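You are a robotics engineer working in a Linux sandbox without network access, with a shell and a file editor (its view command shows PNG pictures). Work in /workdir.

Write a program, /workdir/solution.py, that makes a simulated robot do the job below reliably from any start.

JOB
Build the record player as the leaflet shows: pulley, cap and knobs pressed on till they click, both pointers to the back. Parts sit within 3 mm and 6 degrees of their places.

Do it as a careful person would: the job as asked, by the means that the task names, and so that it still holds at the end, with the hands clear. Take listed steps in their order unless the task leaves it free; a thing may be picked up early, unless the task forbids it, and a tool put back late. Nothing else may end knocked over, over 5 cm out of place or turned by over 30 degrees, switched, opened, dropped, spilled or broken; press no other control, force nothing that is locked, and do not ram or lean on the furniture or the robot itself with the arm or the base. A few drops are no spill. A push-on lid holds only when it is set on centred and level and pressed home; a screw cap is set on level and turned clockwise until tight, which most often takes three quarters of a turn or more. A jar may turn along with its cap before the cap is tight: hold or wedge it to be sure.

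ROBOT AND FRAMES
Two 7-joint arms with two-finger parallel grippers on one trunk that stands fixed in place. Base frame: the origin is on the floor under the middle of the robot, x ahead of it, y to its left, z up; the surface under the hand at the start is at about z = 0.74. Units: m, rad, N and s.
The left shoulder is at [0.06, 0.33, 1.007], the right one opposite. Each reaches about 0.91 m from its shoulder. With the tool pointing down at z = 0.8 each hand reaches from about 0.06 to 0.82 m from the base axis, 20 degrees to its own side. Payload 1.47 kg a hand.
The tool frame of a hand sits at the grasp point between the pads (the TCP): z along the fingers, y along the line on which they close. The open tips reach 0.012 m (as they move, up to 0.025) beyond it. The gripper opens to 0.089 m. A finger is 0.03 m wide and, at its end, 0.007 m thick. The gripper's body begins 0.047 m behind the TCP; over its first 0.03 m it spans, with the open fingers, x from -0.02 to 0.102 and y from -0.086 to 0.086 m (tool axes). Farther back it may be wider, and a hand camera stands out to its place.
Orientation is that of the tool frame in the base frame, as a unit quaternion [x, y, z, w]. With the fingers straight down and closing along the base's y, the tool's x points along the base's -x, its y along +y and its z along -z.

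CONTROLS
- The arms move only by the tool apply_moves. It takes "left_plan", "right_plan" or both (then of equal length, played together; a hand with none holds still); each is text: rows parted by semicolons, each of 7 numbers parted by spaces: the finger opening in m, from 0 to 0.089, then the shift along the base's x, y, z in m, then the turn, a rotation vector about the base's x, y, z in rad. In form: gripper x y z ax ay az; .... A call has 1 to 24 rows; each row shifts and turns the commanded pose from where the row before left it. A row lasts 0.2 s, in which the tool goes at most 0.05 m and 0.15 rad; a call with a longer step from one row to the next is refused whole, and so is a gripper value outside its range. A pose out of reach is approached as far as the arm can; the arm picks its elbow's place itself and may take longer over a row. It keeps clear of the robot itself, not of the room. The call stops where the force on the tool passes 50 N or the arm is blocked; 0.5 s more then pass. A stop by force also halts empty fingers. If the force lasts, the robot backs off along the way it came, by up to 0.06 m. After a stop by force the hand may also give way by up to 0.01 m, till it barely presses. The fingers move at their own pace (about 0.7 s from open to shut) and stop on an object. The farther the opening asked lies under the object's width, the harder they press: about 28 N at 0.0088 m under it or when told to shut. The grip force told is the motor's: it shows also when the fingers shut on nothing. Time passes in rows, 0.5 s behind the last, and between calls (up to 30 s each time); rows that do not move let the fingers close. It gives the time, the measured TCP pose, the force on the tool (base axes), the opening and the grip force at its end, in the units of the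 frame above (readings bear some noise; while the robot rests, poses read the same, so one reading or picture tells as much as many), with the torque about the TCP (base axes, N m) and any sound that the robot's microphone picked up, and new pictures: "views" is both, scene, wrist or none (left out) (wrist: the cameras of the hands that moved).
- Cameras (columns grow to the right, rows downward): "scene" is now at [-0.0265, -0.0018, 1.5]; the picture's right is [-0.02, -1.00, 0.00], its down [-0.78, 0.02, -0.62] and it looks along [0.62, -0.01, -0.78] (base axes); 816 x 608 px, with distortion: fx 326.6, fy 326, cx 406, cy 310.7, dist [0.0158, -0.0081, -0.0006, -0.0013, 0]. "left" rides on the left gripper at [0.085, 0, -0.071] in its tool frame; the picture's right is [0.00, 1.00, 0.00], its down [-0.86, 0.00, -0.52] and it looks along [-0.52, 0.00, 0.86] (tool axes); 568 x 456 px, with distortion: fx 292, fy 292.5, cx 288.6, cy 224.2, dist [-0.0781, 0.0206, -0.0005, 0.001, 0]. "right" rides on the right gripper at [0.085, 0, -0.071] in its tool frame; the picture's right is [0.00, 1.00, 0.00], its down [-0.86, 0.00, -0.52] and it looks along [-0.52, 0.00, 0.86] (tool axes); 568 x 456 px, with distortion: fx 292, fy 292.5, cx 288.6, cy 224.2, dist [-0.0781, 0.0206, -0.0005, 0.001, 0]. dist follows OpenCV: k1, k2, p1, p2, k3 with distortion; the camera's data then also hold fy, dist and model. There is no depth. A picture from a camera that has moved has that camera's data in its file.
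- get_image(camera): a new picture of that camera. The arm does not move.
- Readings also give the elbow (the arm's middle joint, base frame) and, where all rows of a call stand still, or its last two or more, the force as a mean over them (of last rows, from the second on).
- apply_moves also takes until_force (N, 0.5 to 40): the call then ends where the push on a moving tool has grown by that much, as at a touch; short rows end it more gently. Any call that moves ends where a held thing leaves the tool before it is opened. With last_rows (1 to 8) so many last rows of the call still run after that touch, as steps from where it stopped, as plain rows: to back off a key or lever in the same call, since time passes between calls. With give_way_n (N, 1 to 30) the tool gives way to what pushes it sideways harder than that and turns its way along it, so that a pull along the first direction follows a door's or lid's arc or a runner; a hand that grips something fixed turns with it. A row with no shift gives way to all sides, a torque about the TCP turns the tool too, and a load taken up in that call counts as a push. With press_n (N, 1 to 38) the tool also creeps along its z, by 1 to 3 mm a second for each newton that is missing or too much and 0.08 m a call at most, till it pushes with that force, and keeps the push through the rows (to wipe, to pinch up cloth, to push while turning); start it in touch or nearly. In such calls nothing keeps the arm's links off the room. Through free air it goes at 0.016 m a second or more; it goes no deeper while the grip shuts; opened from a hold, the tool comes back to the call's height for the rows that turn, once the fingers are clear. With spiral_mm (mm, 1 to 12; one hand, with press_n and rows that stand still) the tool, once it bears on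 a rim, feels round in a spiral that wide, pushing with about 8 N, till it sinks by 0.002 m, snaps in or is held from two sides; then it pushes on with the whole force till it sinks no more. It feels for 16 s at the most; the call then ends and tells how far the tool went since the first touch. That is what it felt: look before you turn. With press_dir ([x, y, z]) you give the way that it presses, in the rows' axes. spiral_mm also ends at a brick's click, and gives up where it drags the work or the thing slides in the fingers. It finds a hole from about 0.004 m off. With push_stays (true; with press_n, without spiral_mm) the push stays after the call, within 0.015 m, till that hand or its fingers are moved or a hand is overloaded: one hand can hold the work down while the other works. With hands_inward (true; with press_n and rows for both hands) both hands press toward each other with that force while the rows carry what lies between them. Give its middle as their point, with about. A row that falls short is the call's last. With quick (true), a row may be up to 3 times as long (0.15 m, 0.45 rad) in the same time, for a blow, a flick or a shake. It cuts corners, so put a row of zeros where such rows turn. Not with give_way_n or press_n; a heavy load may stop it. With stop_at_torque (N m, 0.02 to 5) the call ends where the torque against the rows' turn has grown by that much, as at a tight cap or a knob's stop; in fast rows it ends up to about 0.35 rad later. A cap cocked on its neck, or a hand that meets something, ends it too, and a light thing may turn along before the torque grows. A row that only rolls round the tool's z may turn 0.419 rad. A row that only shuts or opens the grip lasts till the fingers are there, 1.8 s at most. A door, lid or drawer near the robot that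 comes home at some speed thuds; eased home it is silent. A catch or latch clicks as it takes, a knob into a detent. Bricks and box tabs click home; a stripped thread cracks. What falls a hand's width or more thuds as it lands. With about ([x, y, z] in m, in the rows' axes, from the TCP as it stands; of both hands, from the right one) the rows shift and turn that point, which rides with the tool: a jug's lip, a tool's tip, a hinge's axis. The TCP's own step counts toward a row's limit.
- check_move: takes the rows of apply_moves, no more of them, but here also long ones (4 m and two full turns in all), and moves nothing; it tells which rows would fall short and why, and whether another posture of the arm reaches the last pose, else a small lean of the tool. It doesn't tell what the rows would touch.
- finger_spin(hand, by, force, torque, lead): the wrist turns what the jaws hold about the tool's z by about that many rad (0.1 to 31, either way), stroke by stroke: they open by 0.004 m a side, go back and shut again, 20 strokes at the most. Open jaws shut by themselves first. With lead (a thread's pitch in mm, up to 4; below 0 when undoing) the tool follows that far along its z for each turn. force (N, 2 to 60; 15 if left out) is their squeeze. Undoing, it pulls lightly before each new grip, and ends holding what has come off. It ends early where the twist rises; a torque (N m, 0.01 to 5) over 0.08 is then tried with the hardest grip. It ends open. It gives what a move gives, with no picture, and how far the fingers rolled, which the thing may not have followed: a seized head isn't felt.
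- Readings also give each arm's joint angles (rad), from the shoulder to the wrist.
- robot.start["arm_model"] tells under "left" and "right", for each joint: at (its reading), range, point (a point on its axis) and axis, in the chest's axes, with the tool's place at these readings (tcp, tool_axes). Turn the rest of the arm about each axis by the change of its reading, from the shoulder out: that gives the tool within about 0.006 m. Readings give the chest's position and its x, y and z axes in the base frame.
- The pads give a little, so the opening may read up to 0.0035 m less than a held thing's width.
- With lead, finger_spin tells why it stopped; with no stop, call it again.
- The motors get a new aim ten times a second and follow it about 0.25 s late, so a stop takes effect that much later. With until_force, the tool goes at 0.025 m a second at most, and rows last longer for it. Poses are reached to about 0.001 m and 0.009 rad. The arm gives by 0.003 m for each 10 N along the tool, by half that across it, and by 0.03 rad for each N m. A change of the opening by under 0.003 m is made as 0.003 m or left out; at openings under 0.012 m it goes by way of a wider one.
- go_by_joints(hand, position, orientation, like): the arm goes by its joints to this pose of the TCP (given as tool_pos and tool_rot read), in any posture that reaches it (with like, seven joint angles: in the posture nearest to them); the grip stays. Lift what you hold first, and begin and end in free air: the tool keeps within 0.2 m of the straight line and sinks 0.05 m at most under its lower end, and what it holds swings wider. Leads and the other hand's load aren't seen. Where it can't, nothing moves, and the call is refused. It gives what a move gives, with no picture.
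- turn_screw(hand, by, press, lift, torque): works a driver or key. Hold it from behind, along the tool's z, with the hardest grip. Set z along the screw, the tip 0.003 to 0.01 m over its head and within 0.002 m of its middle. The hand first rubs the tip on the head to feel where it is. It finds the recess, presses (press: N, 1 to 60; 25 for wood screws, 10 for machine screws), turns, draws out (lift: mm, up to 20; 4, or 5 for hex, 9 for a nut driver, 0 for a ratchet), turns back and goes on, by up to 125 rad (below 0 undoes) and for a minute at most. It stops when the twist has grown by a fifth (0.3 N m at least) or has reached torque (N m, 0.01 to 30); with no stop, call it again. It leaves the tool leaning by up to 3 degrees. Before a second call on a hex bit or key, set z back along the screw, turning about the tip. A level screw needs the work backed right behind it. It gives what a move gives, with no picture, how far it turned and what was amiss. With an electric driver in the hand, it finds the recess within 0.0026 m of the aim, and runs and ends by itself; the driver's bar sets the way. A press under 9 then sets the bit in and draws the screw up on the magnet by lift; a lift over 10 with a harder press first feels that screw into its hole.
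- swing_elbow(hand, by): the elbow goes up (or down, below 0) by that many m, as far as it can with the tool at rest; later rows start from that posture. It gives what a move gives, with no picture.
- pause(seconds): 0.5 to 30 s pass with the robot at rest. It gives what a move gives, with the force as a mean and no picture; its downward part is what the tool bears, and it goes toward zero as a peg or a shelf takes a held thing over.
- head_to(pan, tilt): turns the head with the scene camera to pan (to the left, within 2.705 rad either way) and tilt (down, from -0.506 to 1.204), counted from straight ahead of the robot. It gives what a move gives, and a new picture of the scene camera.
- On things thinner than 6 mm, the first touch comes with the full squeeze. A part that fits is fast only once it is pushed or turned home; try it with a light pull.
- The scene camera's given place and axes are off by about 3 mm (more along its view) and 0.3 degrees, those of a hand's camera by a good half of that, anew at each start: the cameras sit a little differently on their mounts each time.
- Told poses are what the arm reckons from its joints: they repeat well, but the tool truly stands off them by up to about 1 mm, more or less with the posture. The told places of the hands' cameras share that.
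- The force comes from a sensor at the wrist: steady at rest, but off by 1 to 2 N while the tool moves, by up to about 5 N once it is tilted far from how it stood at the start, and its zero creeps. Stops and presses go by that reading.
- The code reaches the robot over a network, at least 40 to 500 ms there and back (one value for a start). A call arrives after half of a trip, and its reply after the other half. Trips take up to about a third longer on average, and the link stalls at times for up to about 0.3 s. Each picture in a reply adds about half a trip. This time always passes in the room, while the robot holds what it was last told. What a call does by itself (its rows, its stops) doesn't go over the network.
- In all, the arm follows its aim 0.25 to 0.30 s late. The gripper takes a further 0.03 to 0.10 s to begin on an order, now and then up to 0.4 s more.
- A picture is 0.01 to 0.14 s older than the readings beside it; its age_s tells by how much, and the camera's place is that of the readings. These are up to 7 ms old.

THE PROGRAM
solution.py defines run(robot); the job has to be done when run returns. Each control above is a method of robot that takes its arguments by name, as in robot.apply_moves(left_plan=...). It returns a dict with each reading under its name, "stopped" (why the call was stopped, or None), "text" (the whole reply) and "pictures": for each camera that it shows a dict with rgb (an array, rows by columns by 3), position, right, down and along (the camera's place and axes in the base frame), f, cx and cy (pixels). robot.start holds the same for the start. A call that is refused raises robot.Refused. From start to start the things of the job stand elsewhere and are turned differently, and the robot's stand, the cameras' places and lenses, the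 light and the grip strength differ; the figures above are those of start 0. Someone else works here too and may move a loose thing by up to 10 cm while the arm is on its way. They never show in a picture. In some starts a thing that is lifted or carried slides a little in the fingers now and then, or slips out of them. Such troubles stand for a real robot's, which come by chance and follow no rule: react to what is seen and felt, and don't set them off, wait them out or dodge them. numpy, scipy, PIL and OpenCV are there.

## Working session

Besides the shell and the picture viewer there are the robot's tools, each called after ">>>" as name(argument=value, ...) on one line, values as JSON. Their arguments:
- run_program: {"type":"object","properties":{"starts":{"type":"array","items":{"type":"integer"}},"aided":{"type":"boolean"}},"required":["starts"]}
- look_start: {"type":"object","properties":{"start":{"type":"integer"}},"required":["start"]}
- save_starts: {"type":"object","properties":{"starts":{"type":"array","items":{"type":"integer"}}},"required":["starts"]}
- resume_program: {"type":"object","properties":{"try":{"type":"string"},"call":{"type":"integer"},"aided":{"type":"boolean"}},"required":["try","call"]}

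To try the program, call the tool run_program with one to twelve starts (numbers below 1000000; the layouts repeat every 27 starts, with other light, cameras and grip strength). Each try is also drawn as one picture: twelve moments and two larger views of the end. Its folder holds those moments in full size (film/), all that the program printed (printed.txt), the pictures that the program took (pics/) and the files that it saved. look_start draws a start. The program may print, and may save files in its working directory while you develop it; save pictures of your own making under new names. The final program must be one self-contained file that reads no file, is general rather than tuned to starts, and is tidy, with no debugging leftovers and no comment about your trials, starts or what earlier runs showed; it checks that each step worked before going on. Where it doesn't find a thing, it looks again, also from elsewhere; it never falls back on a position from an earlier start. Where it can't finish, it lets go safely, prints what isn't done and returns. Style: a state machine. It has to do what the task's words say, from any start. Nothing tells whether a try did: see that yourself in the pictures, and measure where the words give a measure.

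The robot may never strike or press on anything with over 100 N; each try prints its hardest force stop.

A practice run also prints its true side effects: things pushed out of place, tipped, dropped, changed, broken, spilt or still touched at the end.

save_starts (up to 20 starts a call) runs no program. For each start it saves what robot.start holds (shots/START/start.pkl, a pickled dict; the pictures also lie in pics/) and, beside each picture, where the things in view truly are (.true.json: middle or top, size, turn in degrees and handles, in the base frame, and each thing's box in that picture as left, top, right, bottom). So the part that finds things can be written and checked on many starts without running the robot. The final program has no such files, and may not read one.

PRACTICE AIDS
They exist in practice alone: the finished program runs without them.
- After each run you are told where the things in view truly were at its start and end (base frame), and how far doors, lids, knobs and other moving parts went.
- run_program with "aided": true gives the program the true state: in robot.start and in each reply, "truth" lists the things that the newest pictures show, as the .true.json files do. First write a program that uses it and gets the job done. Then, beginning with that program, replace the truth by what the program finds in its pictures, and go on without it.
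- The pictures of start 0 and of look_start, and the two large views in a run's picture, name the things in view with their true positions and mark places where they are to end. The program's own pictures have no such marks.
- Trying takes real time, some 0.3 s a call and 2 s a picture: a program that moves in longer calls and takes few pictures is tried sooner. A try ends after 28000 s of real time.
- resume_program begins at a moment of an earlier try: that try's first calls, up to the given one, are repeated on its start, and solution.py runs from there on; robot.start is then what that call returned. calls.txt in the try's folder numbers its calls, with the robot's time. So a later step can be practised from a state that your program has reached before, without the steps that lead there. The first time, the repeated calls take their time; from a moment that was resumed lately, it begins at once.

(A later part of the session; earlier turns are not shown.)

```bash
cd /workdir && cat src/d_view.py src/e_relief.py
```

```text
# ------------------------------------------------------------------- sight

CHANCE = 0.3


def sample(image, pixels):
    """The image's values at pixels of any batch shape."""
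    count = pixels.size // 2
    table = np.resize(pixels.astype(np.float32), (count // 256 + 1, 256, 2))
    values = cv2.remap(image, table, None, cv2.INTER_LINEAR, borderMode=cv2.BORDER_REPLICATE)
    return values.reshape((-1,) + image.shape[2:])[:count].reshape(pixels.shape[:-1] + image.shape[2:])


def edge_strength(contrast):
    """From 0 for no edge to 1 for a clear one."""
    return contrast ** 2 / (contrast ** 2 + 1)


class View:
    """A picture with the place of its camera."""

    def __init__(self, picture, hand=None):
        self.rgb, self.lens = picture["rgb"], np.array(picture["dist"])
        self.focal, self.centre = np.array([picture["f"], picture["fy"]]), np.array([picture["cx"], picture["cy"]])
        self.camera = Pose(np.array([picture["right"], picture["down"], picture["along"]]).T, picture["position"])
        if hand:
            self.hand, self.told, self.width = hand, hand.told, hand.width
            self.place()

    def place(self):
        """Put tool and camera where the hand's calibration has them."""
        self.tool = self.hand.deck.inv @ self.told
        self.camera = self.tool @ CAMERA.moved(*self.hand.mount.reshape(2, 3))

    def project(self, points, camera=None):
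        camera = self.camera if camera is None else camera
        local = (points - camera.p) @ camera.R
        flat = local[..., :2] / np.maximum(local[..., 2:], MM)
        x, y = flat[..., 0], flat[..., 1]
        k1, k2, p1, p2, k3 = self.lens
        r2 = np.minimum(x * x + y * y, 3)
        scale = 1 + r2 * (k1 + r2 * (k2 + r2 * k3))
        bent = np.stack([x * scale + 2 * p1 * x * y + p2 * (r2 + 2 * x * x),
                         y * scale + 2 * p2 * x * y + p1 * (r2 + 2 * y * y)], -1)
        return np.clip(bent * self.focal + self.centre, -1e4, 1e4)

    def project_edges(self, points, tangents):
        """Pixels of edge points and the edges' normals in the picture."""
        pixels = self.project(points)
        along = unit(self.project(points + 0.1 * MM * tangents) - pixels)
        return pixels, along[..., ::-1] * (1, -1)

    @cached_property
    def clear(self):
        """Where the picture is not covered by the hand itself."""
        mask = np.ones(self.rgb.shape[:2], np.uint8)
        width = round(self.width, 3)
        pads, body = gripper(width, width)
        camera = self.tool.inv @ self.camera
        for solid in pads.skins(1.0) + body.skins(1.0)[:5]:
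            cv2.fillConvexPoly(mask, cv2.convexHull(self.project(solid, camera).round().astype(np.int32)), 0)
        return cv2.erode(mask, np.ones((5, 5), np.uint8), borderValue=0)

    def shows(self, points, pixels=None):
        """Which points are in the picture and hidden by neither hand nor plinth."""
        pixels = self.project(points) if pixels is None else pixels
        shown = (sample(self.clear, pixels) > 0) & (points[:, 2] > TABLE - MM)
        if shown.any():
            shown[shown] = ~BASES.hides(points[shown] + MM * Z, self.camera.p)
        return shown

    @cached_property
    def label(self):
        """Masks of the board's label and of its border, which must not be taken for edges of a part."""
        face, border = np.zeros((2,) + self.rgb.shape[:2], np.uint8)
        pixels = self.project(LABEL.points[self.shows(LABEL.points)]).round().astype(np.int32)
        if len(pixels):
            cv2.fillConvexPoly(face, cv2.convexHull(pixels), 1)
            cv2.polylines(border, [cv2.convexHull(pixels)], True, 1, 2)
        return face, border

    @cached_property
    def gradient(self):
        """Gradients of brightness and colour along columns and along rows; 1 is a fair edge for this camera."""
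        stroke = 2 * int(1.3 * MM * self.focal[0] / length(self.camera.p - LABEL.points[0])) + 3
        unlettered = cv2.morphologyEx(self.rgb, cv2.MORPH_CLOSE, np.ones((stroke, stroke), np.uint8))
        image = np.where(self.label[0][..., None], unlettered, self.rgb).astype(np.float32)
        level = 32 * (cv2.GaussianBlur(image.mean(2), (0, 0), 2.5)[..., None] + 50)
        image = cv2.GaussianBlur(image @ np.float32([[0.58, 0.9, 1], [0.58, 0.9, -1], [0.58, -1.8, 0]]), (0, 0), 0.5)
        gx, gy = cv2.Scharr(image, -1, 1, 0) / level, cv2.Scharr(image, -1, 0, 1) / level
        fair = 0.02 + 3 * np.median(np.abs(gx[..., 0]))
        return gx / fair, gy / fair

    @cached_property
    def edge_maps(self):
        """For eight directions of the normal, how clear an edge lies at or beside each pixel, up to 255."""
        gx, gy = self.gradient
        xx, xy, yy = (gx * gx).sum(2), (gx * gy).sum(2), (gy * gy).sum(2)
        maps = []
        for c, s in yawed(np.arange(8) * np.pi / 8)[:, :2, 0].astype(np.float32):
            across = np.abs(c * c * xx + 2 * c * s * xy + s * s * yy)
            strength = edge_strength(np.maximum(np.sqrt(across) - 1.5 * np.sqrt(np.abs(xx + yy - across)), 0))
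            maps.append(cv2.blur(cv2.dilate(strength * self.clear, np.ones((2, 2))), (2, 2), anchor=(0, 0)))
        return (np.where(self.label[1], CHANCE, np.array(maps)) * 255).astype(np.uint8)

    def roundness(self, size):
        """How strongly edges of different directions gather within size of each pixel."""
        gx, gy = self.gradient
        tensor = np.dstack([(gx * gx).sum(2), (gx * gy).sum(2), (gy * gy).sum(2)])
        tensor *= (self.clear / (tensor[..., 0] + tensor[..., 2] + 2.5))[..., None]
        spread = size * self.focal[0] / max(self.camera.p[2] - BOARD, 0.1)
        xx, xy, yy = np.moveaxis(cv2.GaussianBlur(tensor, (0, 0), spread), 2, 0)
        weaker = xx + yy - np.hypot(xx - yy, 2 * xy)
        return (weaker - np.median(weaker)) * np.float32(spread)

    def colours(self, points):
        return sample(self.rgb, self.project(points[self.shows(points)])).astype(float)

    def yellowness(self, points):
        """At those points that are in view and not too bright or dark to tell."""
        colours = self.colours(points)
        _, green, blue = colours[(colours.max(1) < 250) & (colours.max(1) > 40)].T + 5
        return np.log(green / blue)

    def vote(self, points, tangents, shifts):
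        """For each set of edge points and each shift of it, the summed edges under it; and its points in view."""
        pixels, normals = self.project_edges(points, tangents)
        middle = points.reshape(-1, 3).mean(0)
        jumps = (self.project(middle + shifts) - self.project(middle)).round().astype(int)
        _, rows, columns = self.edge_maps.shape
        shown = sample(self.clear, pixels) > 0
        pixels = pixels.round().astype(np.int32)
        layers = (heading(normals) * 8 / np.pi).round().astype(np.int32) % 8
        index = (layers * rows + pixels[..., 1]) * columns + pixels[..., 0]
        jumps = jumps[:, 1] * columns + jumps[:, 0]
        votes = [self.edge_maps.take(row[mask, None] + jumps, mode="clip").sum(0, dtype=np.int32)
                 for row, mask in zip(index, shown)]
        return np.array(votes) / 255, shown.sum(-1)

    def match(self, pixels, normals, blur):
        """For each pixel, how far along its normal the best edge lies, and how good it is."""
        steps = np.arange(-2.5 * blur - 1, 2.5 * blur + 1.01, 0.5)
        gx, gy = (sample(g, pixels[:, None] + steps[:, None] * normals[:, None]) for g in self.gradient)
        nx, ny = normals.T[:, :, None, None]
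        across, along = length(gx * nx + gy * ny), length(gx * ny - gy * nx)
        peaks = (across[:, 1:-1] >= across[:, :-2]) & (across[:, 1:-1] > across[:, 2:])
        worth = peaks * (edge_strength(np.maximum(across - 1.5 * along, 0)) * np.exp(-steps ** 2 / 2 / blur ** 2))[:, 1:-1]
        rows, best = np.arange(len(pixels)), worth.argmax(1)
        before, peak, after = (across[rows, best + k] for k in range(3))
        fraction = np.clip((before - after) / (before - 2 * peak + after - 1e-9) / 2, -0.5, 0.5)
        return steps[best + 1] + fraction / 2, worth[rows, best]

    def equations(self, shape, pose, blur):
        """Normal equations for the shift and turn that bring a shape onto the picture's edges.

        The last two values are the summed worth of its matches and the number of points tried.
        The worth falls where edges of some direction are missing, as they are along a table's edge.
        """
        points, tangents = shape.outline(pose.inv(self.camera.p))
        points = pose(points)
        pixels, normals = self.project_edges(points, tangents @ pose.R.T)
        shown = self.shows(points, pixels)
        if shown.sum() < 8:
            return np.zeros((6, 6)), np.zeros(6), 0.0, 0
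        points, pixels, normals = points[shown], pixels[shown], normals[shown]
        offsets, worth = self.match(pixels, normals, blur)
        worth = np.where(sample(self.label[1], pixels + offsets[:, None] * normals), CHANCE * worth, worth)
        by_shift = ((self.project(points + 1e-6 * np.eye(3)[:, None]) - pixels) * normals).sum(2).T / 1e-6
        jacobian = np.hstack([by_shift, np.cross(points - pose.p, by_shift)])
        weighted = jacobian.T * worth
        facing = (normals @ yawed(np.arange(8) * np.pi / 8)[:, :2, 0].T) ** 4
        weakest = ((worth @ facing + worth.mean()) / (facing.sum(0) + 1)).min()
        return weighted @ jacobian, weighted @ offsets, (worth.sum() + weakest * len(points)) / 2, len(points)


def solve(terms, basis, doubt, current, slack):
    """One least-squares step for unknowns that move a shape in several views.

    terms are the views' equations, basis tells for each view what the unknowns do to the shape,
    doubt is how far they may stray and current how far they have. Each view also has a small
    shift of its own, since the arm's readings err a little with its posture; slack is updated.
    """
    size = len(doubt)
    doubt = np.r_[doubt, np.full(slack.size, 0.3 * MM)]
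    H, g = np.diag(doubt ** -2.0), -np.r_[current, slack.ravel()] * doubt ** -2.0
    for k, (term, B) in enumerate(zip(terms, basis)):
        J = np.hstack([B, np.zeros((6, slack.size))])
        J[:3, size + 3 * k:size + 3 * k + 3] = np.eye(3)
        H, g = H + J.T @ term[0] @ J, g + J.T @ term[1]
    step = np.linalg.solve(H, g)
    slack += step[size:].reshape(-1, 3)
    return step[:size]


def fit(shape, start, views, blurs=(3, 2, 1.5, 1, 1), doubt=(5 * MM, 20 * DEG), basis=np.eye(6)):
    """Move a shape from start onto the views' edges.

    Gives its pose, the share of its edges that is matched and the number of points in view.
    """
    pose, strayed, slack = start, np.zeros(6), np.zeros((len(views), 3))
    doubt = np.repeat(doubt, 6 // len(doubt))
    for blur in blurs:
        terms = [view.equations(shape, pose.moved(shift), blur) for view, shift in zip(views, slack)]
        step = solve(terms, [basis] * len(views), doubt, strayed, slack)
        pose, strayed = pose.moved(*(basis @ step).reshape(2, 3)), strayed + step
    worth, count = sum(term[2] for term in terms), sum(term[3] for term in terms)
    return pose, worth / max(count, 1), count


def square(reach, step):
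    """Level shifts on a grid."""
    line = np.arange(-round(reach / step), round(reach / step) + 1) * step
    return np.c_[*combinations(line, line, [0.0])]


def align(view, reach, turns):
    """The pose of the deck's fittings that suits one picture best, by a coarse and a fine search."""
    pose, (points, tangents) = Pose(), FITTINGS.outline(view.camera.p)
    for scale in (1, 0.3):
        yaw, farther = combinations(np.multiply(turns, scale), np.arange(-3, 4) * 3 * MM * scale)
        poses = pose @ Pose(yawed(yaw), np.outer(farther, view.camera.axis))
        shifts = square(reach * scale, reach * scale / 16)
        votes, shown = view.vote(poses(points), Pose(poses.R)(tangents), shifts)
        best, shift = np.unravel_index((votes / (shown[:, None] + 1)).argmax(), votes.shape)
        pose = poses[best].moved(shifts[shift])
    return pose


def calibrate(hand, views):
    """Find where the deck lies for this hand and how its camera is mounted; gives each view's match."""
    if len(views) == 1:
        rough = align(views[0], 24 * MM, np.arange(-2, 3) * 1.5 * DEG)
        hand.deck = hand.deck @ rough.raised(-rough.p[2])
        views[0].place()
    doubt = np.r_[8 * MM, 8 * MM, 0.7 * MM, 3 * DEG, np.repeat([2.5 * MM, 0.25 * DEG], 3)]
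    start, slack = hand.deck, np.array([align(view, 12 * MM, [0.0]).p for view in views])
    for blur in (2, 2, 2, 1.5, 1, 1):
        terms, basis = [], []
        for view, shift in zip(views, slack):
            terms.append(view.equations(FITTINGS, Pose(p=shift), blur))
            axes = view.tool.R
            by_mount = np.block([[axes, np.cross(view.camera.p, axes.T).T], [0 * axes, axes]])
            basis.append(np.hstack([np.eye(6)[:, [0, 1, 2, 5]], -by_mount]))
        moved = hand.deck.minus(start)
        step = solve(terms, basis, doubt, np.r_[moved[:2], hand.deck.p[2] - DECK_HEIGHT, moved[5], hand.mount], slack)
        hand.deck, hand.mount = hand.deck @ Pose(yawed(step[3]), step[:3]), hand.mount + step[4:]
        for view in views:
            view.place()
    return [term[2] / max(term[3], 1) * (length(shift) < 2 * MM) for term, shift in zip(terms, slack)]


def find_deck(view):
    """The red deck's pose in the base frame from a picture of the scene camera, or None."""
    cell = 4 * MM
    x, y = np.meshgrid(np.arange(0.1, 1.1, cell), np.arange(-0.7, 0.7, cell), indexing="ij")
    red, green, blue = np.moveaxis(sample(view.rgb, view.project(np.dstack([x, y, 0 * x + DECK_HEIGHT]))) + 5.0, 2, 0)
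    redness = np.log(red * blue ** 0.5 / green ** 1.5)
    redness = np.clip(redness - np.median(redness), 0, 0.8)
    around = np.dstack([*np.mgrid[-52:53, -52:53], np.zeros((105, 105))]) * cell
    best, deck = 0.15, None
    for yaw in np.arange(-45, 45, 3) * DEG:
        outside = (np.abs(around @ yawed(yaw)) - (0.107, 0.137, 1)).max(2)
        inner, outer = (outside < 0) & (outside > -0.04), (outside >= 0) & (outside < 0.02)
        contrast = cv2.filter2D(redness, -1, inner / inner.sum() - outer / outer.sum())
        if contrast.max() > best:
            best, at = contrast.max(), contrast.argmax()
            deck = Pose(yawed(yaw), (x.flat[at], y.flat[at], DECK_HEIGHT))
    return deck


# ------------------------------------------------------- what is in the way

class Relief:
    """The height of everything round the plinth, on a grid of 1 mm."""

    CORNER, SIZE = np.array([-0.45, -0.7]), np.array([900, 1400])

    def __init__(self, grid):
        self.grid, self.widened = grid, {}

    @classmethod
    def bare(cls):
        """Table, board and plinth, and the room behind them that is left to the leaflet."""
        x, y = np.meshgrid(*(cls.CORNER[k] + np.arange(cls.SIZE[k]) * MM for k in range(2)), indexing="ij", sparse=True)
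        grid = np.full(cls.SIZE, TABLE, np.float32)
        for origin, half in zip(BASES.origins[::-1], BASES.halves[::-1]):
            grid[(np.abs(x - origin[0]) <= half[0]) & (np.abs(y - origin[1]) <= half[1])] = origin[2] + half[2]
        leaflet = (x > 0.2) * (np.abs(y) < 0.3) * np.minimum(0.03 + 3 * (x - 0.2), 0.275)
        return cls(grid + leaflet.astype(np.float32))

    def cells(self, points):
        index = np.clip((points[..., :2] - self.CORNER) / MM + 0.5, 0, self.SIZE - 1).astype(np.int32)
        return index[..., 0] * self.SIZE[1] + index[..., 1]

    def plus(self, things):
        """This relief with more shapes on it, given as pairs of shape and pose."""
        grid = self.grid.copy()
        for shape, pose in things:
            points = pose(shape.skin(0.7 * MM))
            np.maximum.at(grid.ravel(), self.cells(points), points[:, 2].astype(np.float32))
        return Relief(grid)

    def height(self, points, within=0):
        """The greatest height within so many mm of each point."""
        if within not in self.widened:
            kernel = cv2.getStructuringElement(cv2.MORPH_ELLIPSE if within < 6 else cv2.MORPH_RECT, (2 * within + 1,) * 2)
            self.widened[within] = cv2.dilate(self.grid, kernel) if within else self.grid
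        return self.widened[within].take(self.cells(points))

    def levels(self, points):
        """The two commonest heights under the points."""
        heights, counts = np.unique(self.height(points), return_counts=True)
        return heights[np.argsort(-counts)[:2]]

    def gap(self, points, within=0):
        """How far the nearest point of each set lies above the relief."""
        return (points[..., 2] - self.height(points, within)).min(-1)


GROUND = Relief.bare()
FIXED = GROUND.plus([(FITTINGS, Pose()), (BOARD_STAND, Pose())])
```

```bash
cd /workdir && cat src/g_find.py
```

```text
# ----------------------------------------------------------- finding parts

class Part:
    """A part and where it is; merit tells how well the pictures bear that out."""

    def __init__(self, kind, pose, merit=0.0, share=0.0):
        self.kind, self.pose, self.merit, self.share = kind, pose, merit, share
        self.middle = pose(kind.middle)

    @property
    def inside(self):
        return self.pose(self.kind.middle + 0.75 * (self.kind.core.skin(2.5 * MM) - self.kind.middle))

    @property
    def top(self):
        points = self.pose(self.kind.skin)
        return points[points[:, 2] > points[:, 2].max() - 0.5 * MM].mean(0)

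    def runs_into(self, shape, pose):
        depths = -shape.distance((pose.inv @ self.pose)(np.vstack([self.kind.middle, self.kind.skin])))
        return depths.max() > 2 * MM or depths[0] > -0.7 * min(self.kind.radius, self.kind.middle[2])

    def overlaps(self, other):
        return length(self.middle - other.middle) < 0.26 and (
            self.runs_into(other.kind.shape, other.pose) or other.runs_into(self.kind.shape, self.pose))

    def covers(self, other):
        """Whether this part lies on or over another."""
        below = self.pose(self.kind.skin) - np.arange(3, 30, 3)[:, None, None] * MM * Z
        return other.distance(below.reshape(-1, 3)).min() < -0.7 * MM

    def distance(self, points):
        return self.kind.shape.distance(self.pose.inv(points))

    def on_pin(self, seat, above, tilt=8 * DEG):
        """Whether the part is on the pin of a seat, at most so far above that seat and so far from upright."""
        off = self.pose.p - seat.p
        return length(off[:2]) < 3.5 * MM and -5 * MM < off[2] < above and self.pose.tilt < tilt

    @property
    def pinned(self):
        """Whether the part is on one of its pins, though perhaps cocked."""
        return any(self.on_pin(seat, kind.depth + 3 * MM, 25 * DEG) for kind, _, seat in STEPS if kind is self.kind)

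    def turn_up(self, top):
        """A counterweight looks the same from both ends: take the end that faces this way for its top."""
        if self.kind is WEIGHT and self.pose.axis @ top < 0:
            self.pose = self.pose @ Pose(rot(np.pi * X), 2 * self.kind.middle)

    def aim(self, views):
        """Turn a knob about its axis until its x runs along the dark line on its top, if the views show that."""
        turns = np.arange(360) * DEG
        lines = yawed(turns)[:, None, :, 0] * np.arange(3, 9.1, 0.5)[:, None] * MM + self.kind.height * Z
        darkness = np.zeros(len(turns))
        for view in views if self.kind is KNOB else ():
            facing = unit(view.camera.p - self.middle) @ self.pose.axis
            points = fit(KNOB.shape, self.pose, [view], (1, 1), (0.5 * MM, 0.1 * DEG))[0](lines)
            if facing > 0.3 and view.shows(points.reshape(-1, 3)).mean() > 0.9:
                shade = -np.log(sample(view.rgb.mean(2), view.project(points)) + 10).mean(1)
                darkness += facing * (shade - np.median(shade))
        if darkness.max() > 0.1:
            weights = np.maximum(darkness - darkness.max() / 2, 0) * (np.cos(turns - turns[darkness.argmax()]) > 0.9)
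            self.pose = self.pose @ Pose(yawed(np.angle(weights @ np.exp(1j * turns))))


@lru_cache(maxsize=None)
def stances(kind):
    """The ways in which a part may lie on level ground, with its middle over the origin."""
    if kind is ARM:
        yaw, roll = combinations(np.arange(0, 360, 10) * DEG, np.array([0, 45, -45, 90, -90, 180]) * DEG)
        turns = yawed(yaw) @ rot(np.outer(roll, X))
    else:
        yaw, tilt = combinations(np.arange(0, 360, 15) * DEG, kind.tilts)
        turns = np.vstack([[np.eye(3)], (yawed(yaw) @ rot(np.outer(tilt, Y)))[(tilt < np.pi) | (yaw == 0)]])
    poses = Pose(turns, -turns @ kind.middle)
    return poses.raised(-poses(kind.core.skin(2 * MM))[..., 2].min(1))


def off_board(point):
    """The way in which a thing at this point topples off the board's edge."""
    inside = BASES.halves[1] - 20 * MM
    way = point - BASES.origins[1]
    return unit((way - np.clip(way, -inside, inside)) * (1, 1, 0))


def spots(views, area, size, ground):
    """Places in an area, given by its lowest and highest x and y, where the views show something compact."""
    x, y = np.meshgrid(*(np.arange(low, high, 3 * MM) for low, high in area), indexing="ij")
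    points = np.c_[x.ravel(), y.ravel(), 0 * x.ravel()]
    points[:, 2] = ground.height(points) + 1.5 * size
    total, weights = np.zeros(len(points)), np.full(len(points), 0.2)
    for view in views:
        pixels = view.project(points)
        weight = view.shows(points, pixels) * (0.32 / length(points - view.camera.p)) ** 4
        total, weights = total + weight * sample(view.roundness(size), pixels), weights + weight
    strength = (total / weights).reshape(x.shape)
    return points[((strength == cv2.dilate(strength, np.ones((7, 7)))) & (strength > 0.4)).ravel()]


def best_views(views, point, count=3):
    """The nearest views that show a point and the space round it."""
    around = np.maximum(point, (-1, -1, BOARD + 5 * MM)) + square(8 * MM, 8 * MM)
    showing = [view for view in views if view.shows(around).mean() > 0.6]
    return sorted(showing, key=lambda view: length(view.camera.p - point))[:count]


def guesses(shape, poses, views, reach, count):
    """Those of the poses, shifted by up to reach, that have the most edges under them, with their shares."""
    step = max(0.005 * length(views[0].camera.p - poses.p[0]), reach / 16)
    shifts, votes, shown = square(reach, step), 0, 0
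    for view in views:
        directions = (4 * unit(poses.inv(view.camera.p))).round()
        sketches = np.array([shape.sketch(tuple(direction)) for direction in directions])
        more_votes, more_shown = view.vote(poses(sketches[:, 0]), Pose(poses.R)(sketches[:, 1]), shifts)
        votes, shown = votes + more_votes, shown + more_shown
    shares = votes.max(1) / np.maximum(shown, 48 * len(views))
    poses, best = poses.moved(shifts[votes.argmax(1)]), []
    for _ in range(count):
        k = shares.argmax()
        best.append((shares[k], poses[k]))
        shares[(((poses.R - poses.R[k]) ** 2).sum((1, 2)) < 0.2) & (length(poses.p - poses.p[k]) < 8 * MM)] = 0
    return best


def misfit(part, ground):
    """How far a part floats above ground and fittings or is sunk into the ground, within 2 mm of where it is."""
    points = part.pose(part.kind.skin) + square(2 * MM, 2 * MM)[:, None]
    gaps = ground.gap(points)
    return 0 if part.pinned else max(min(gaps.min(), FIXED.gap(points).min()), -gaps.max(), 0)


def appraise(kind, pose, views, blurs, doubt):
    """Fit a part to the views. Its merit is the length of its edges, in mm, that is matched beyond chance."""
    pose, share, count = fit(kind.shape, pose, views, blurs, doubt)
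    chance = CHANCE / 2 if kind is PULLEY else CHANCE
    return Part(kind, pose, (share - chance) * count * kind.shape.step / max(len(views), 1.5), share)


def recognise(part, view, least):
    """The part as a near view shows it, or None if that matches less than least of what was matched before."""
    if view.shows(part.pose(part.kind.skin)).mean() < 0.5:
        return part
    shifted = guesses(part.kind.shape, Pose.join([part.pose]), [view], 5 * MM, 1)[0][1]
    same, moved = (appraise(part.kind, pose, [view], (2, 1.5, 1), (0.7 * MM, 0.7 * MM, 0.2 * MM, DEG, DEG, DEG))
                   for pose in (part.pose, shifted))
    if moved.share > max(same.share + 0.15, 0.7 * part.share):
        return moved
    return same if same.share > least * part.share else None


def contrast(part, views):
    """How much a part's face differs in brightness from the ground round it, in the view where it differs most."""
    ring = part.middle + yawed(np.arange(24) * 15 * DEG)[:, :, 0] * (part.kind.radius + 9 * MM)
    ring[:, 2], best = GROUND.height(ring), 0.0
    for view in views:
        face, ground = (np.log(view.colours(points).mean(1) + 10) for points in (part.inside, ring))
        if len(face) and len(ground):
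            best = max(best, np.abs(face - np.median(ground)).mean())
    return best


def refine(kind, pose, views):
    """The best fit from a guess."""
    if kind is ARM:
        pose = fit(kind.core, pose, views, (2, 1.5, 1), (2 * MM, 10 * DEG))[0]
        turns = Pose(rot(np.c_[*combinations([0], np.arange(-9, 10, 1.5) * DEG, np.arange(-8, 9) * DEG)]))
        pose = guesses(kind.shape, pose @ turns, views, MM, 1)[0][1]
    return appraise(kind, pose, views, (2, 1.5, 1, 1), np.r_[3 * MM, 3 * MM, MM, np.full(3, 10 * DEG)])


def settle(kind, pose, views, ground):
    """The best fit from a guess: at rest on level ground if the views allow that, else leaning."""
    free, ground = refine(kind, pose, views), GROUND if kind is PLATTER else ground
    free.merit *= np.clip(1.4 - misfit(free, ground) / (4 * MM), 0, 1)
    if kind is ARM:
        return free
    levels = ground.levels(free.middle + square(kind.radius + 4 * MM, 2 * MM))
    free.merit *= 0.9 if len(levels) > 1 else 0.6
    tilt = np.round(free.pose.tilt / (90 * DEG)) * 90 * DEG
    if abs(tilt - free.pose.tilt) > 20 * DEG:
        return free
    turn = yawed(heading(free.pose.axis)) @ rot(tilt * Y)
    lifts = levels + (kind.radius if np.isclose(tilt, 90 * DEG) else kind.middle[2]) - free.middle[2]
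    pose = Pose(turn, free.middle - turn @ kind.middle).raised(min(lifts, key=abs))
    resting = appraise(kind, pose, views, (2, 1.5, 1, 1), (3 * MM, 3 * MM, 1e-6, 1e-6, 1e-6, 10 * DEG))
    resting.merit *= misfit(resting, ground) < 3 * MM
    return max(free, resting, key=lambda part: part.merit)


def brassy(part, views):
    """Whether a part looks like brass, against the grey of the board."""
    tints = np.concatenate([view.yellowness(part.inside) - view.hand.tint for view in views])
    return len(tints) > 10 and np.median(tints) > 0.36


def candidates(kinds, views, area, ground, tries):
    """Every likely fit of these kinds of part in an area, from so many tries at each spot."""
    found = []
    for size in (6 * MM, 12 * MM):
        for spot in spots(views, area, size, ground):
            near = best_views(views, spot)
            for kind in kinds:
                if not near or (kind.radius > 15 * MM) != (size > 10 * MM):
                    continue
                levels = (GROUND if kind is PLATTER else ground).levels(spot + square(0.02, 0.01))
                poses = Pose.join([stances(kind).moved((spot[0], spot[1], level)) for level in levels])
                for share, pose in guesses(kind.core, poses, near, min(kind.radius + 8 * MM, 20 * MM), tries):
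                    if share > CHANCE + 0.08 and brassy(Part(kind, pose), near) == (kind is PULLEY):
                        found.append(settle(kind, pose, near, ground))
                        found[-1].merit *= min(contrast(found[-1], near) / 0.25, 1) ** 2
    return found


def possible(part, placed):
    """Whether a part is on one of its pins, or else over the table and clear of what is built."""
    if part.pinned:
        return not any(other.kind is part.kind and part.overlaps(other) for other in placed)
    return part.middle[0] > TABLE_EDGE and not (any(part.overlaps(other) for other in placed) or any(
        part.runs_into(shape, Pose()) for shape in (FITTINGS, BOARD_STAND)))


def choose(fits, placed=()):
    """The best of the possible fits that keep clear of each other."""
    chosen = []
    for part in sorted(fits, key=lambda part: -part.merit):
        if part.merit > 0.2 * part.kind.sure and not any(map(part.overlaps, chosen)) and possible(part, placed):
            chosen.append(part)
    return chosen
```

```bash
cd /workdir && cat src/f_hand.py src/h_plan.py
```

```text
# ------------------------------------------------------------------- hands

class Trouble(Exception):
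    """A step did not go as it should; place, if given, is where things were not as expected."""

    def __init__(self, text, place=None):
        super().__init__(text)
        self.place = place


class Link:
    """The robot, with its latest readings and the number of clicks it has heard."""

    def __init__(self, robot):
        self.robot, self.reading, self.clicks = robot, robot.start, 0

    def call(self, control, **arguments):
        try:
            reply = getattr(self.robot, control)(**arguments)
        except self.robot.Refused as refusal:
            raise Trouble(f"{control} was refused: {refusal}") from refusal
        if "left_tool_pos" in reply:
            self.reading = reply
        self.clicks += any(sound in str(reply.get("heard", "")) for sound in ("snap", "click"))
        return reply


class Hand:
    """One arm with its gripper and camera. Poses are the tool's, in the frame of the deck."""

    def __init__(self, link, side):
        self.link, self.side, self.sign = link, side, 1 if side == "left" else -1
        self.deck, self.mount = Pose(), np.zeros(6)
        self.aim, self.opening = self.told, OPEN
        self.tint, self.shunned = 0.0, []

    def read(self, name):
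        return np.array(self.link.reading[f"{self.side}_{name}"])

    @property
    def told(self):
        return Pose(Rotation.from_quat(self.read("tool_rot")).as_matrix(), self.read("tool_pos"))

    @property
    def pose(self):
        return self.deck.inv @ self.told

    @property
    def aimed(self):
        """The pose that the arm was last told to take."""
        return self.deck.inv @ self.aim

    @property
    def width(self):
        return float(self.read("width"))

    @property
    def shoulder(self):
        return self.deck.inv(np.array([0.06, 0.33 * self.sign, 1.007]))

    @property
    def parking(self):
        return self.deck.inv @ Pose(tool_turn(0.0), (0.42, 0.66 * self.sign, 1.1))

    @property
    def tangled(self):
        """Whether shoulder or wrist have flipped over, which brings the joints near their ends."""
        joints = self.read("joint angles")
        return max(abs(joints[2]), abs(joints[4])) > 1.7 or joints[5] < 0.1

    @property
    def knuckle(self):
        """The middle of the wrist in the tool's frame, as the arm now stands."""
        return yawed(self.sign * self.read("joint angles")[6]) @ (-0.076, 0, -0.247)

    def holds(self, width):
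        return abs(self.width + MM - width) < 3.2 * MM

    def wrist(self, poses):
        """The ways from the shoulder to the last joint and to the middle of the wrist."""
        line = poses(-0.247 * Z) - self.shoulder
        return line, line - 0.076 * unit(line - (line * poses.axis).sum(-1)[..., None] * poses.axis)

    def strain(self, poses):
        """How awkward poses are for the arm: little for easy ones, infinite for those out of reach."""
        line, wrist = self.wrist(poses)
        reach, outward = length(wrist), unit(line * (1, 1, 0))
        bend = np.arccos(np.clip((reach ** 2 + 0.351 ** 2 - 0.298 ** 2) / (2 * 0.351 * reach), -1, 1))
        dip = bend + 13 * DEG - np.arcsin(wrist[..., 2] / reach)
        forearm = np.cos(dip)[..., None] * outward - np.sin(dip)[..., None] * Z
        above = np.sin(dip)[..., None] * outward + np.cos(dip)[..., None] * Z
        straight, folded_back = angle_between(forearm, poses.axis), (above * poses.axis).sum(-1)
        twist = np.abs(wrap(tool_angles(poses.R)[0] - heading(line)))
        over = np.array([(reach - 0.56) / 0.075, (0.27 - reach) / 0.08, (twist - 110 * DEG) / (60 * DEG),
                         (35 * DEG - straight) / (20 * DEG), folded_back / 0.35]).clip(0)
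        return np.where(over.max(0) > 1, np.inf, 4 * (over ** 2).sum(0) + 0.3 * twist)

    def state(self, pose):
        """Position and angles of a pose; the azimuth is counted the way the wrist gets to it."""
        azimuth, pitch, roll = tool_angles(pose.R)
        outward = heading(pose(-0.247 * Z) - self.shoulder)
        if length(pose.p - self.pose.p) < 3 * MM and length(pose.minus(self.pose)[3:]) < 2 * DEG:
            outward += self.sign * self.read("joint angles")[6]
        return np.r_[pose.p, outward + wrap(azimuth - outward), pitch, roll]

    def route(self, start, goal, relief, bulk, speed=0.04):
        """Poses, one for each row, that lead from start to goal as low as bulk, the tool's points, may go."""
        def poses(states):
            return Pose(tool_turn(*states[:, 3:].T), states[:, :3])

        def rows(states, step):
            change = np.diff(states, axis=0)
            clock = np.r_[0, np.cumsum(np.maximum(length(change[:, :3]) / step, np.abs(change[:, 3:]).sum(1) / 0.14))]
            ticks = np.linspace(0, clock[-1], int(np.ceil(clock[-1] - 0.01)) + 1)[1:]
            return np.array([np.interp(ticks, clock, column) for column in states.T]).T

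        first, last = self.state(start), self.state(goal)
        line = np.linspace(first, last, 40)
        if max(abs(first[4]), abs(last[4])) > 50 * DEG:
            # Swing round upright and lean only at the ends, or the wrist may fold over under the tool.
            line[:, 4] = np.linspace(*np.clip((first[4], last[4]), -10 * DEG, 10 * DEG), len(line))
            line = np.vstack([np.linspace(first, line[0], 12), line, np.linspace(line[-1], last, 12)])
        wrist = self.wrist(poses(line))[1]
        stretch = length(wrist) - max(0.59, *length(wrist[[0, -1]]))
        line[:, :2] -= np.maximum(stretch, 0)[:, None] * unit(wrist[:, :2])
        points = poses(line)(bulk)
        short = 12 * MM - np.minimum(relief.gap(points, 20), points[..., 2].min(1) - BOARD - 29 * MM)
        apart = length(line[:, None, :2] - line[:, :2]) + 0.1 * np.abs(line[:, None, 3:] - line[:, 3:]).sum(2)
        line[:, 2] = np.maximum(line[:, 2], (line[:, 2] + short - 0.7 * np.maximum(apart - 0.02, 0)).max(1))
        up, down = rows(np.array([first, line[0]]), 0.025), rows(np.array([line[-1], last]), 0.025)
        return poses(np.vstack([up, up[-1:], rows(line, speed), line[-1:] if len(down) else down, down, last]))

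    def plan(self, start, poses):
        """The rows that take the commanded pose from start through poses."""
        poses = self.deck @ poses
        steps = poses.minus(Pose.join([start, poses[:-1]]))
        return ";".join(" ".join(f"{value:.6f}" for value in (self.opening, *step)) for step in steps)

    def can_follow(self, poses):
        """Ask the robot whether a chain of poses is in reach from where the hand is."""
        picked = np.unique(np.linspace(0, len(poses) - 1, 24).round().astype(int))
        try:
            reply = self.link.call("check_move", **{f"{self.side}_plan": self.plan(self.aim, poses[picked])})
        except Trouble:
            return False
        return "fall short" not in reply["text"]

    def follow(self, poses, **options):
        """Go through poses, a row for each. Gives why the arm stopped, or None."""
        for k in range(0, len(poses), 24):
            chunk = poses[k:k + 24]
            reply = self.link.call("apply_moves", **{f"{self.side}_plan": self.plan(self.aim, chunk)}, **options)
            self.aim = self.deck @ chunk[-1]
            miss = self.told.minus(self.aim)
            pressed = reply["stopped"] or "press_n" in options
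            settled = not pressed and length(miss[:3]) < 2 * MM and length(miss[3:]) < DEG
            self.aim = self.aim.moved(*(miss * (0.3 if settled else 1)).reshape(2, 3))
            if reply["stopped"]:
                return reply["stopped"]
            if not pressed and (length(miss[:3]) > 8 * MM or length(miss[3:]) > 4 * DEG):
                return "the arm fell short"
        return None

    def slide(self, goal, step=0.02, **options):
        """Go to a near pose in a straight line."""
        start = self.aimed
        change = goal.minus(start)
        count = max(1, int(np.ceil(max(length(change[:3]) / step, length(change[3:]) / 0.1))))
        shares = np.arange(1, count + 1)[:, None] / count
        return self.follow(start.moved(shares * change[:3], shares * change[3:]), **options)

    def rise(self, height, step=0.02):
        return self.slide(self.aimed.raised(height), step)

    def feel(self, goal, force=2.5):
        """Go slowly to a pose. Tells whether the tool met something on the way."""
        return bool(self.slide(goal, 4 * MM, until_force=force))

    def hold_still(self, rows=1, **options):
        return self.follow(Pose.join([self.aimed] * rows), **options)

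    def press(self, force, **options):
        return self.hold_still(6, press_n=force, press_dir=[0, 0, -1], **options)

    def grip(self, opening):
        self.opening = np.clip(opening, 0, OPEN)
        self.hold_still()

    def untangle(self):
        """Go by the joints to the parking place, in the arm's plain posture."""
        told = self.deck @ self.parking
        self.link.call("go_by_joints", hand=self.side, position=told.p.tolist(),
                       orientation=Rotation.from_matrix(told.R).as_quat().tolist(),
                       like=[-0.74, 0.25, 0, 1.6, 0, 1.3, -0.74])
        self.aim = self.told

    def look(self):
        return View(self.link.call("get_image", camera=self.side)["pictures"][self.side], self)


# --------------------------------------------------------- planning a move

SPARE, HOVER = 10 * MM, 35 * MM


def upward(poses):
    """The steepest way along which the open pads can come and go."""
    closing = poses.R[..., 1]
    return unit(Z - closing[..., 2:] * closing)


def lack(value, enough):
    return np.clip(1 - value / enough, 0, 1)


def lowest(poses, points):
    return (poses.R[..., 2, :] @ points.T).min(-1) + poses.p[..., 2]


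def too_near(poses, points, relief, within, gap):
    parts = np.array_split(np.arange(len(poses)), len(poses) * len(points) // 500000 + 1)
    return np.concatenate([relief.gap(poses[part](points), within) < gap for part in parts])


def crowding(poses, opening, width, around, everything):
    """What it costs that the pads come near the things around, or the rest of the hand near anything."""
    pads, body = gripper(opening, width)
    cost = np.where(everything.gap(poses(-0.247 * Z[None]), 40) < 0.105, np.inf, 0)
    for shape, step, relief, wide, tight in ((pads, 6 * MM, around, (5, 2.4 * MM), (2, 1.2 * MM)),
                                             (body, 10 * MM, everything, (10, 8 * MM), (3, 3 * MM))):
        free = np.flatnonzero(np.isfinite(cost))
        cost[free[too_near(poses[free], shape.skin(1.0), relief, *tight)]] = np.inf
        free = np.flatnonzero(np.isfinite(cost))
        near = free[too_near(poses[free], shape.skin(1.8 * step), relief, *wide)]
        cost[near] += np.where(too_near(poses[near], shape.skin(step), relief, *tight), np.inf, 1.5)
    return cost


def awkwardness(hand, poses):
    """What poses cost for the arm, for being far from upright, and for being like ones that went wrong."""
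    _, pitch, roll = tool_angles(poses.R)
    cost = hand.strain(poses) + np.abs(pitch) / (20 * DEG) + np.abs(roll) / (10 * DEG)
    for pose in hand.shunned:
        cost += 6 * np.exp(-(length(poses.p - pose.p) / 0.04) ** 2 - ((poses.R - pose.R) ** 2).sum((-1, -2)) / 0.5)
    return cost


def holds(part, handle):
    """Tool poses in which the pads hold a part by a handle; their costs; a number for each orientation."""
    axis, middle, tip = part.pose.R @ handle.axis, part.pose(handle.middle), tip_reach(handle.width)
    if handle.closing is None:
        closings = rot(np.outer(np.arange(0, 360, 10 if abs(axis[2]) > 0.5 else 5) * DEG, axis)) @ unit(np.cross(Z, axis) + 1e-9 * X)
    else:
        closings = np.outer((1, -1), part.pose.R @ handle.closing)
    closings = closings[np.abs(closings[:, 2]) < 0.7]
    pitches = np.arange(-45, 71, 5) * DEG
    which, pitch = combinations(np.arange(len(closings)), pitches[np.abs(pitches) <= handle.pitch])
    x, y, z = closings[which].T
    turns = tool_turn(np.arctan2(x, -y), pitch, -np.arcsin(z)) if len(which) else np.zeros((0, 3, 3))
    group, aside, height = combinations(np.arange(len(turns)), np.arange(-16, 17, 2) * MM,
                                        np.array([1.6, 2.6, 4, 6, 9, 13]) * MM)
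    poses = Pose(turns[group], middle - tip * turns[group, :, 2])
    up = upward(poses)
    lift = (lowest(part.pose, part.kind.skin) + handle.floor + height
            - lowest(poses, gripper(handle.width + SPARE, handle.width)[0].skin(1.0))) / up[:, 2]
    poses = poses.moved(lift[:, None] * up + aside[:, None] * np.cross(poses.R[..., 1], up))
    line = poses.inv(middle + np.outer(np.linspace(-0.92, 0.92, 12) * handle.half, axis))
    inside = np.minimum(PAD_HALF - MM - np.abs(line[..., 0]), tip - 0.5 * MM - line[..., 2])
    contact, depth = 2 * handle.half * np.clip(inside / (1.5 * MM), 0, 1).mean(1), inside.max(1)
    cost = (handle.cost + np.abs(line[..., 0].mean(1)) / (15 * MM)
            + 4 * lack(contact, min(1.6 * handle.half, 14 * MM)) + 12 * lack(contact, 5.5 * MM)
            + 2 * lack(depth, 5.5 * MM) + 12 * lack(depth, 2.8 * MM))
    good = (contact > 3.5 * MM) & (depth > 1.8 * MM)
    return poses[good], cost[good], group[good]


class Move:
    """How a hand is to take a part and where it is to put it: on its seat, or elsewhere for a better hold."""

    def __init__(self, hand, part, handle, take, put, seats, cost):
        self.hand, self.part, self.width, self.take, self.put = hand, part, handle.width, take, put
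        self.seats, self.cost = seats, cost

    @property
    def grasp(self):
        """The part's pose in the tool's frame."""
        return self.take.inv @ self.part.pose

    @property
    def load(self):
        return self.grasp(self.part.kind.shape.skin(0.02))

    def correct(self, part):
        """Follow a small change in the part's place."""
        self.take, self.part = part.pose @ self.grasp.inv, part


class Planner:
    """Finds the cheapest move that brings a part onto its seat, or into a place from which that is easier."""

    def __init__(self, hands, part, seat, ground, around):
        self.hands, self.part, self.seat, self.ground, self.around = hands, part, seat, ground, around
        everything = around.plus([(part.kind.shape, part.pose)])
        self.holds = []
        for handle in part.kind.handles:
            poses, cost, group = holds(part, handle)
            cost += crowding(poses, handle.width + SPARE, handle.width, around, everything)
            good = np.isfinite(cost)
            self.holds.append((handle, poses[good], cost[good], group[good]))
        self.keeper = min(hands, key=lambda hand: self.effort(hand, seat.p))

    @staticmethod
    def effort(hand, places):
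        """How hard it is for a hand to work at these places at all."""
        outward = heading(places - hand.shoulder)
        costs = [hand.strain(Pose(tool_turn(outward, pitch), places)) + pitch / (20 * DEG)
                 for pitch in np.arange(0, 50, 10) * DEG]
        return np.min(costs, 0) + length(places - hand.shoulder) / 0.3

    def leaning(self, lean):
        """The part's orientation when it is tipped back until it leans by so much."""
        pose = self.part.pose
        return rot((lean - pose.tilt) * unit(np.cross(Z, pose.axis) + 1e-9 * X)) @ pose.R

    def seats(self):
        upright = Pose(self.leaning(0))
        yaws = np.array([-upright.yaw]) if self.part.kind.aimed else np.arange(0, 360, 10) * DEG
        return Pose(yawed(yaws) @ upright.R, self.seat.p), np.zeros(len(yaws))

    def stages(self, lean, ceiling):
        """Poses of the part on free and level ground, leaning by so much, and their costs."""
        kind = self.part.kind
        x, y = combinations(np.array([-155, -88, -40, 10, 60, 105]) * MM,
                            np.array([0, 60, 118, 200, 260, 320, -60, -118, -200, -260, -320]) * MM)
        places = np.c_[x, y, self.ground.height(np.c_[x, y])]
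        spot, yaw = combinations(np.arange(len(places)), np.arange(0, 360, 20) * DEG)
        turns = yawed(yaw) @ self.leaning(lean)
        poses = Pose(turns, places[spot] - turns @ kind.middle)
        poses = poses.raised(places[spot, 2] - lowest(poses, kind.skin))
        feet = poses(kind.shape.skin(8 * MM))
        level = places[spot, 2, None]
        free = ((self.around.height(feet, 15) < level + MM) & (self.ground.height(feet) > level - MM)).all(1)
        cost = self.effort(self.keeper, places)[spot] + 2 * (self.around.height(feet, 40) > level + 5 * MM).any(1)
        if lean > 45 * DEG or kind.aimed:
            cost += np.abs(heading(poses.axis) if lean > 45 * DEG else poses.yaw) / (45 * DEG)
        good = free & np.isfinite(cost) & (places[spot, 2] < ceiling)
        return poses[good], cost[good]

    def best(self, may_seat=True, may_stage=True):
        """The cheapest move, or None. A part that may not go on yet is kept off the deck."""
        goals = [(0.0, 0, True)] * may_seat
        for rest, price in ((0, 7), (90 * DEG, 40), (180 * DEG, 70)) * may_stage:
            goals += [(rest + lean, price + lean / (8 * DEG), False) for lean in np.array([0, 8, 16, 24, 28]) * DEG
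                      if rest + lean < self.part.pose.tilt + 7 * DEG]
        best = None
        for lean, price, seats in goals:
            if best and best.cost < price + 2:
                continue
            targets, costs = self.seats() if seats else self.stages(lean, np.inf if may_seat else BOARD + 5 * MM)
            for hand in self.hands:
                for hold in self.holds[:1] if seats else self.holds:
                    best = self.search(hand, hold, lean, targets, costs + price, seats, best)
        return best

    def search(self, hand, hold, lean, targets, target_costs, seats, best):
        """The cheapest move of a hand to one of the targets, if that beats the best so far."""
        handle, takes, costs, groups = hold
        if not len(takes) or not len(targets):
            return best
        grasps, tipped = self.part.pose.inv @ takes, Pose(self.leaning(lean))
        opening = handle.width + SPARE
        spare = (lowest(tipped @ grasps, gripper(opening, handle.width)[0].skin(1.0))
                 - lowest(tipped, self.part.kind.skin) - handle.floor)
        costs = costs + awkwardness(hand, takes) + np.where(spare < 1.3 * MM, np.inf, spare < 2.4 * MM)
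        order = np.argsort(costs)[:np.isfinite(costs).sum()]
        order = order[np.sort(np.unique(groups[order], return_index=True)[1])][:150000 // len(targets)]
        if not len(order):
            return best
        hold, target = combinations(order, np.arange(len(targets)))
        puts = targets[target] @ grasps[hold]
        costs = costs[hold] + target_costs[target] + awkwardness(hand, puts)
        order = np.argsort(costs)
        for batch in np.array_split(order, len(order) // 300 + 1):
            bar = best.cost if best else np.inf
            batch = batch[costs[batch] < bar]
            if not len(batch):
                break
            total = costs[batch] + crowding(puts[batch], opening, handle.width, self.around, self.around)
            for k in np.argsort(total)[:min((total < bar).sum(), 20)]:
                ends = Pose.join([takes[hold[batch[k]]], puts[batch[k]]])
                ways = Pose.join([ends.moved(share * HOVER * upward(ends)) for share in (0.3, 0.6, 1)])
                if np.isfinite(crowding(ways, opening, handle.width, self.around, self.around)).all():
                    best = Move(hand, self.part, handle, ends[0], ends[1], seats, total[k])
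                    break
        return best


def touching(hands, point, relief, shift=np.zeros(3)):
    """The best hand and its pose for touching a point from above with shut fingers, with room for a shift; or None."""
    azimuth, pitch, roll, aside = combinations(np.arange(0, 360, 10) * DEG, np.arange(-20, 41, 5) * DEG,
                                               np.arange(-20, 21, 10) * DEG, np.array([-13, -7, 0, 7, 13]) * MM)
    turns = tool_turn(azimuth, pitch, roll)
    tips = np.c_[aside, 5 * MM * np.sign(roll), np.full(len(aside), tip_reach(0.0))]
    lowest_edge = (pitch == 0) | (aside * np.sign(pitch) < -10 * MM)
    poses = Pose(turns, point - (turns @ tips[..., None])[..., 0])[lowest_edge]
    costs = length(tips[lowest_edge, :2]) / (6 * MM)
    for way in {(0, 0, 0), tuple(shift / 2), tuple(shift)}:
        moved = poses.moved(way)
        costs = costs + crowding(moved, 0.0, 0.0, relief, relief) + [awkwardness(hand, moved) for hand in hands]
    side, best = np.unravel_index(costs.argmin(), costs.shape)
    return (hands[side], poses[best]) if np.isfinite(costs.min()) else None


def ways_out(part, ground, around):
    """Level shifts that bring a part into more open ground, the best first."""
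    points = part.pose(part.kind.skin)
    turn, distance = combinations(np.arange(0, 360, 30) * DEG, (20 * MM, 45 * MM))
    shifts = np.r_[[np.zeros(3)], yawed(turn)[:, :, 0] * distance[:, None]]
    gaps = around.gap(points + np.linspace(0.2, 1, 5)[:, None, None, None] * shifts[:, None]).min(0)
    ends = part.middle + shifts
    clear = ((gaps > min(gaps[0], 0) - 1.5 * MM) & (ends[:, 0] > TABLE_EDGE + 45 * MM)
             & (ground.height(ends + square(8 * MM, 8 * MM)[:, None]).min(0) > ground.height(part.middle) - 15 * MM))
    room = sum(around.gap(points + shifts[:, None], within) > -4 * MM for within in (5, 10, 15, 20, 40))
    return [shifts[k] for k in np.argsort(-room + length(shifts), kind="stable") if clear[k] and k]
```

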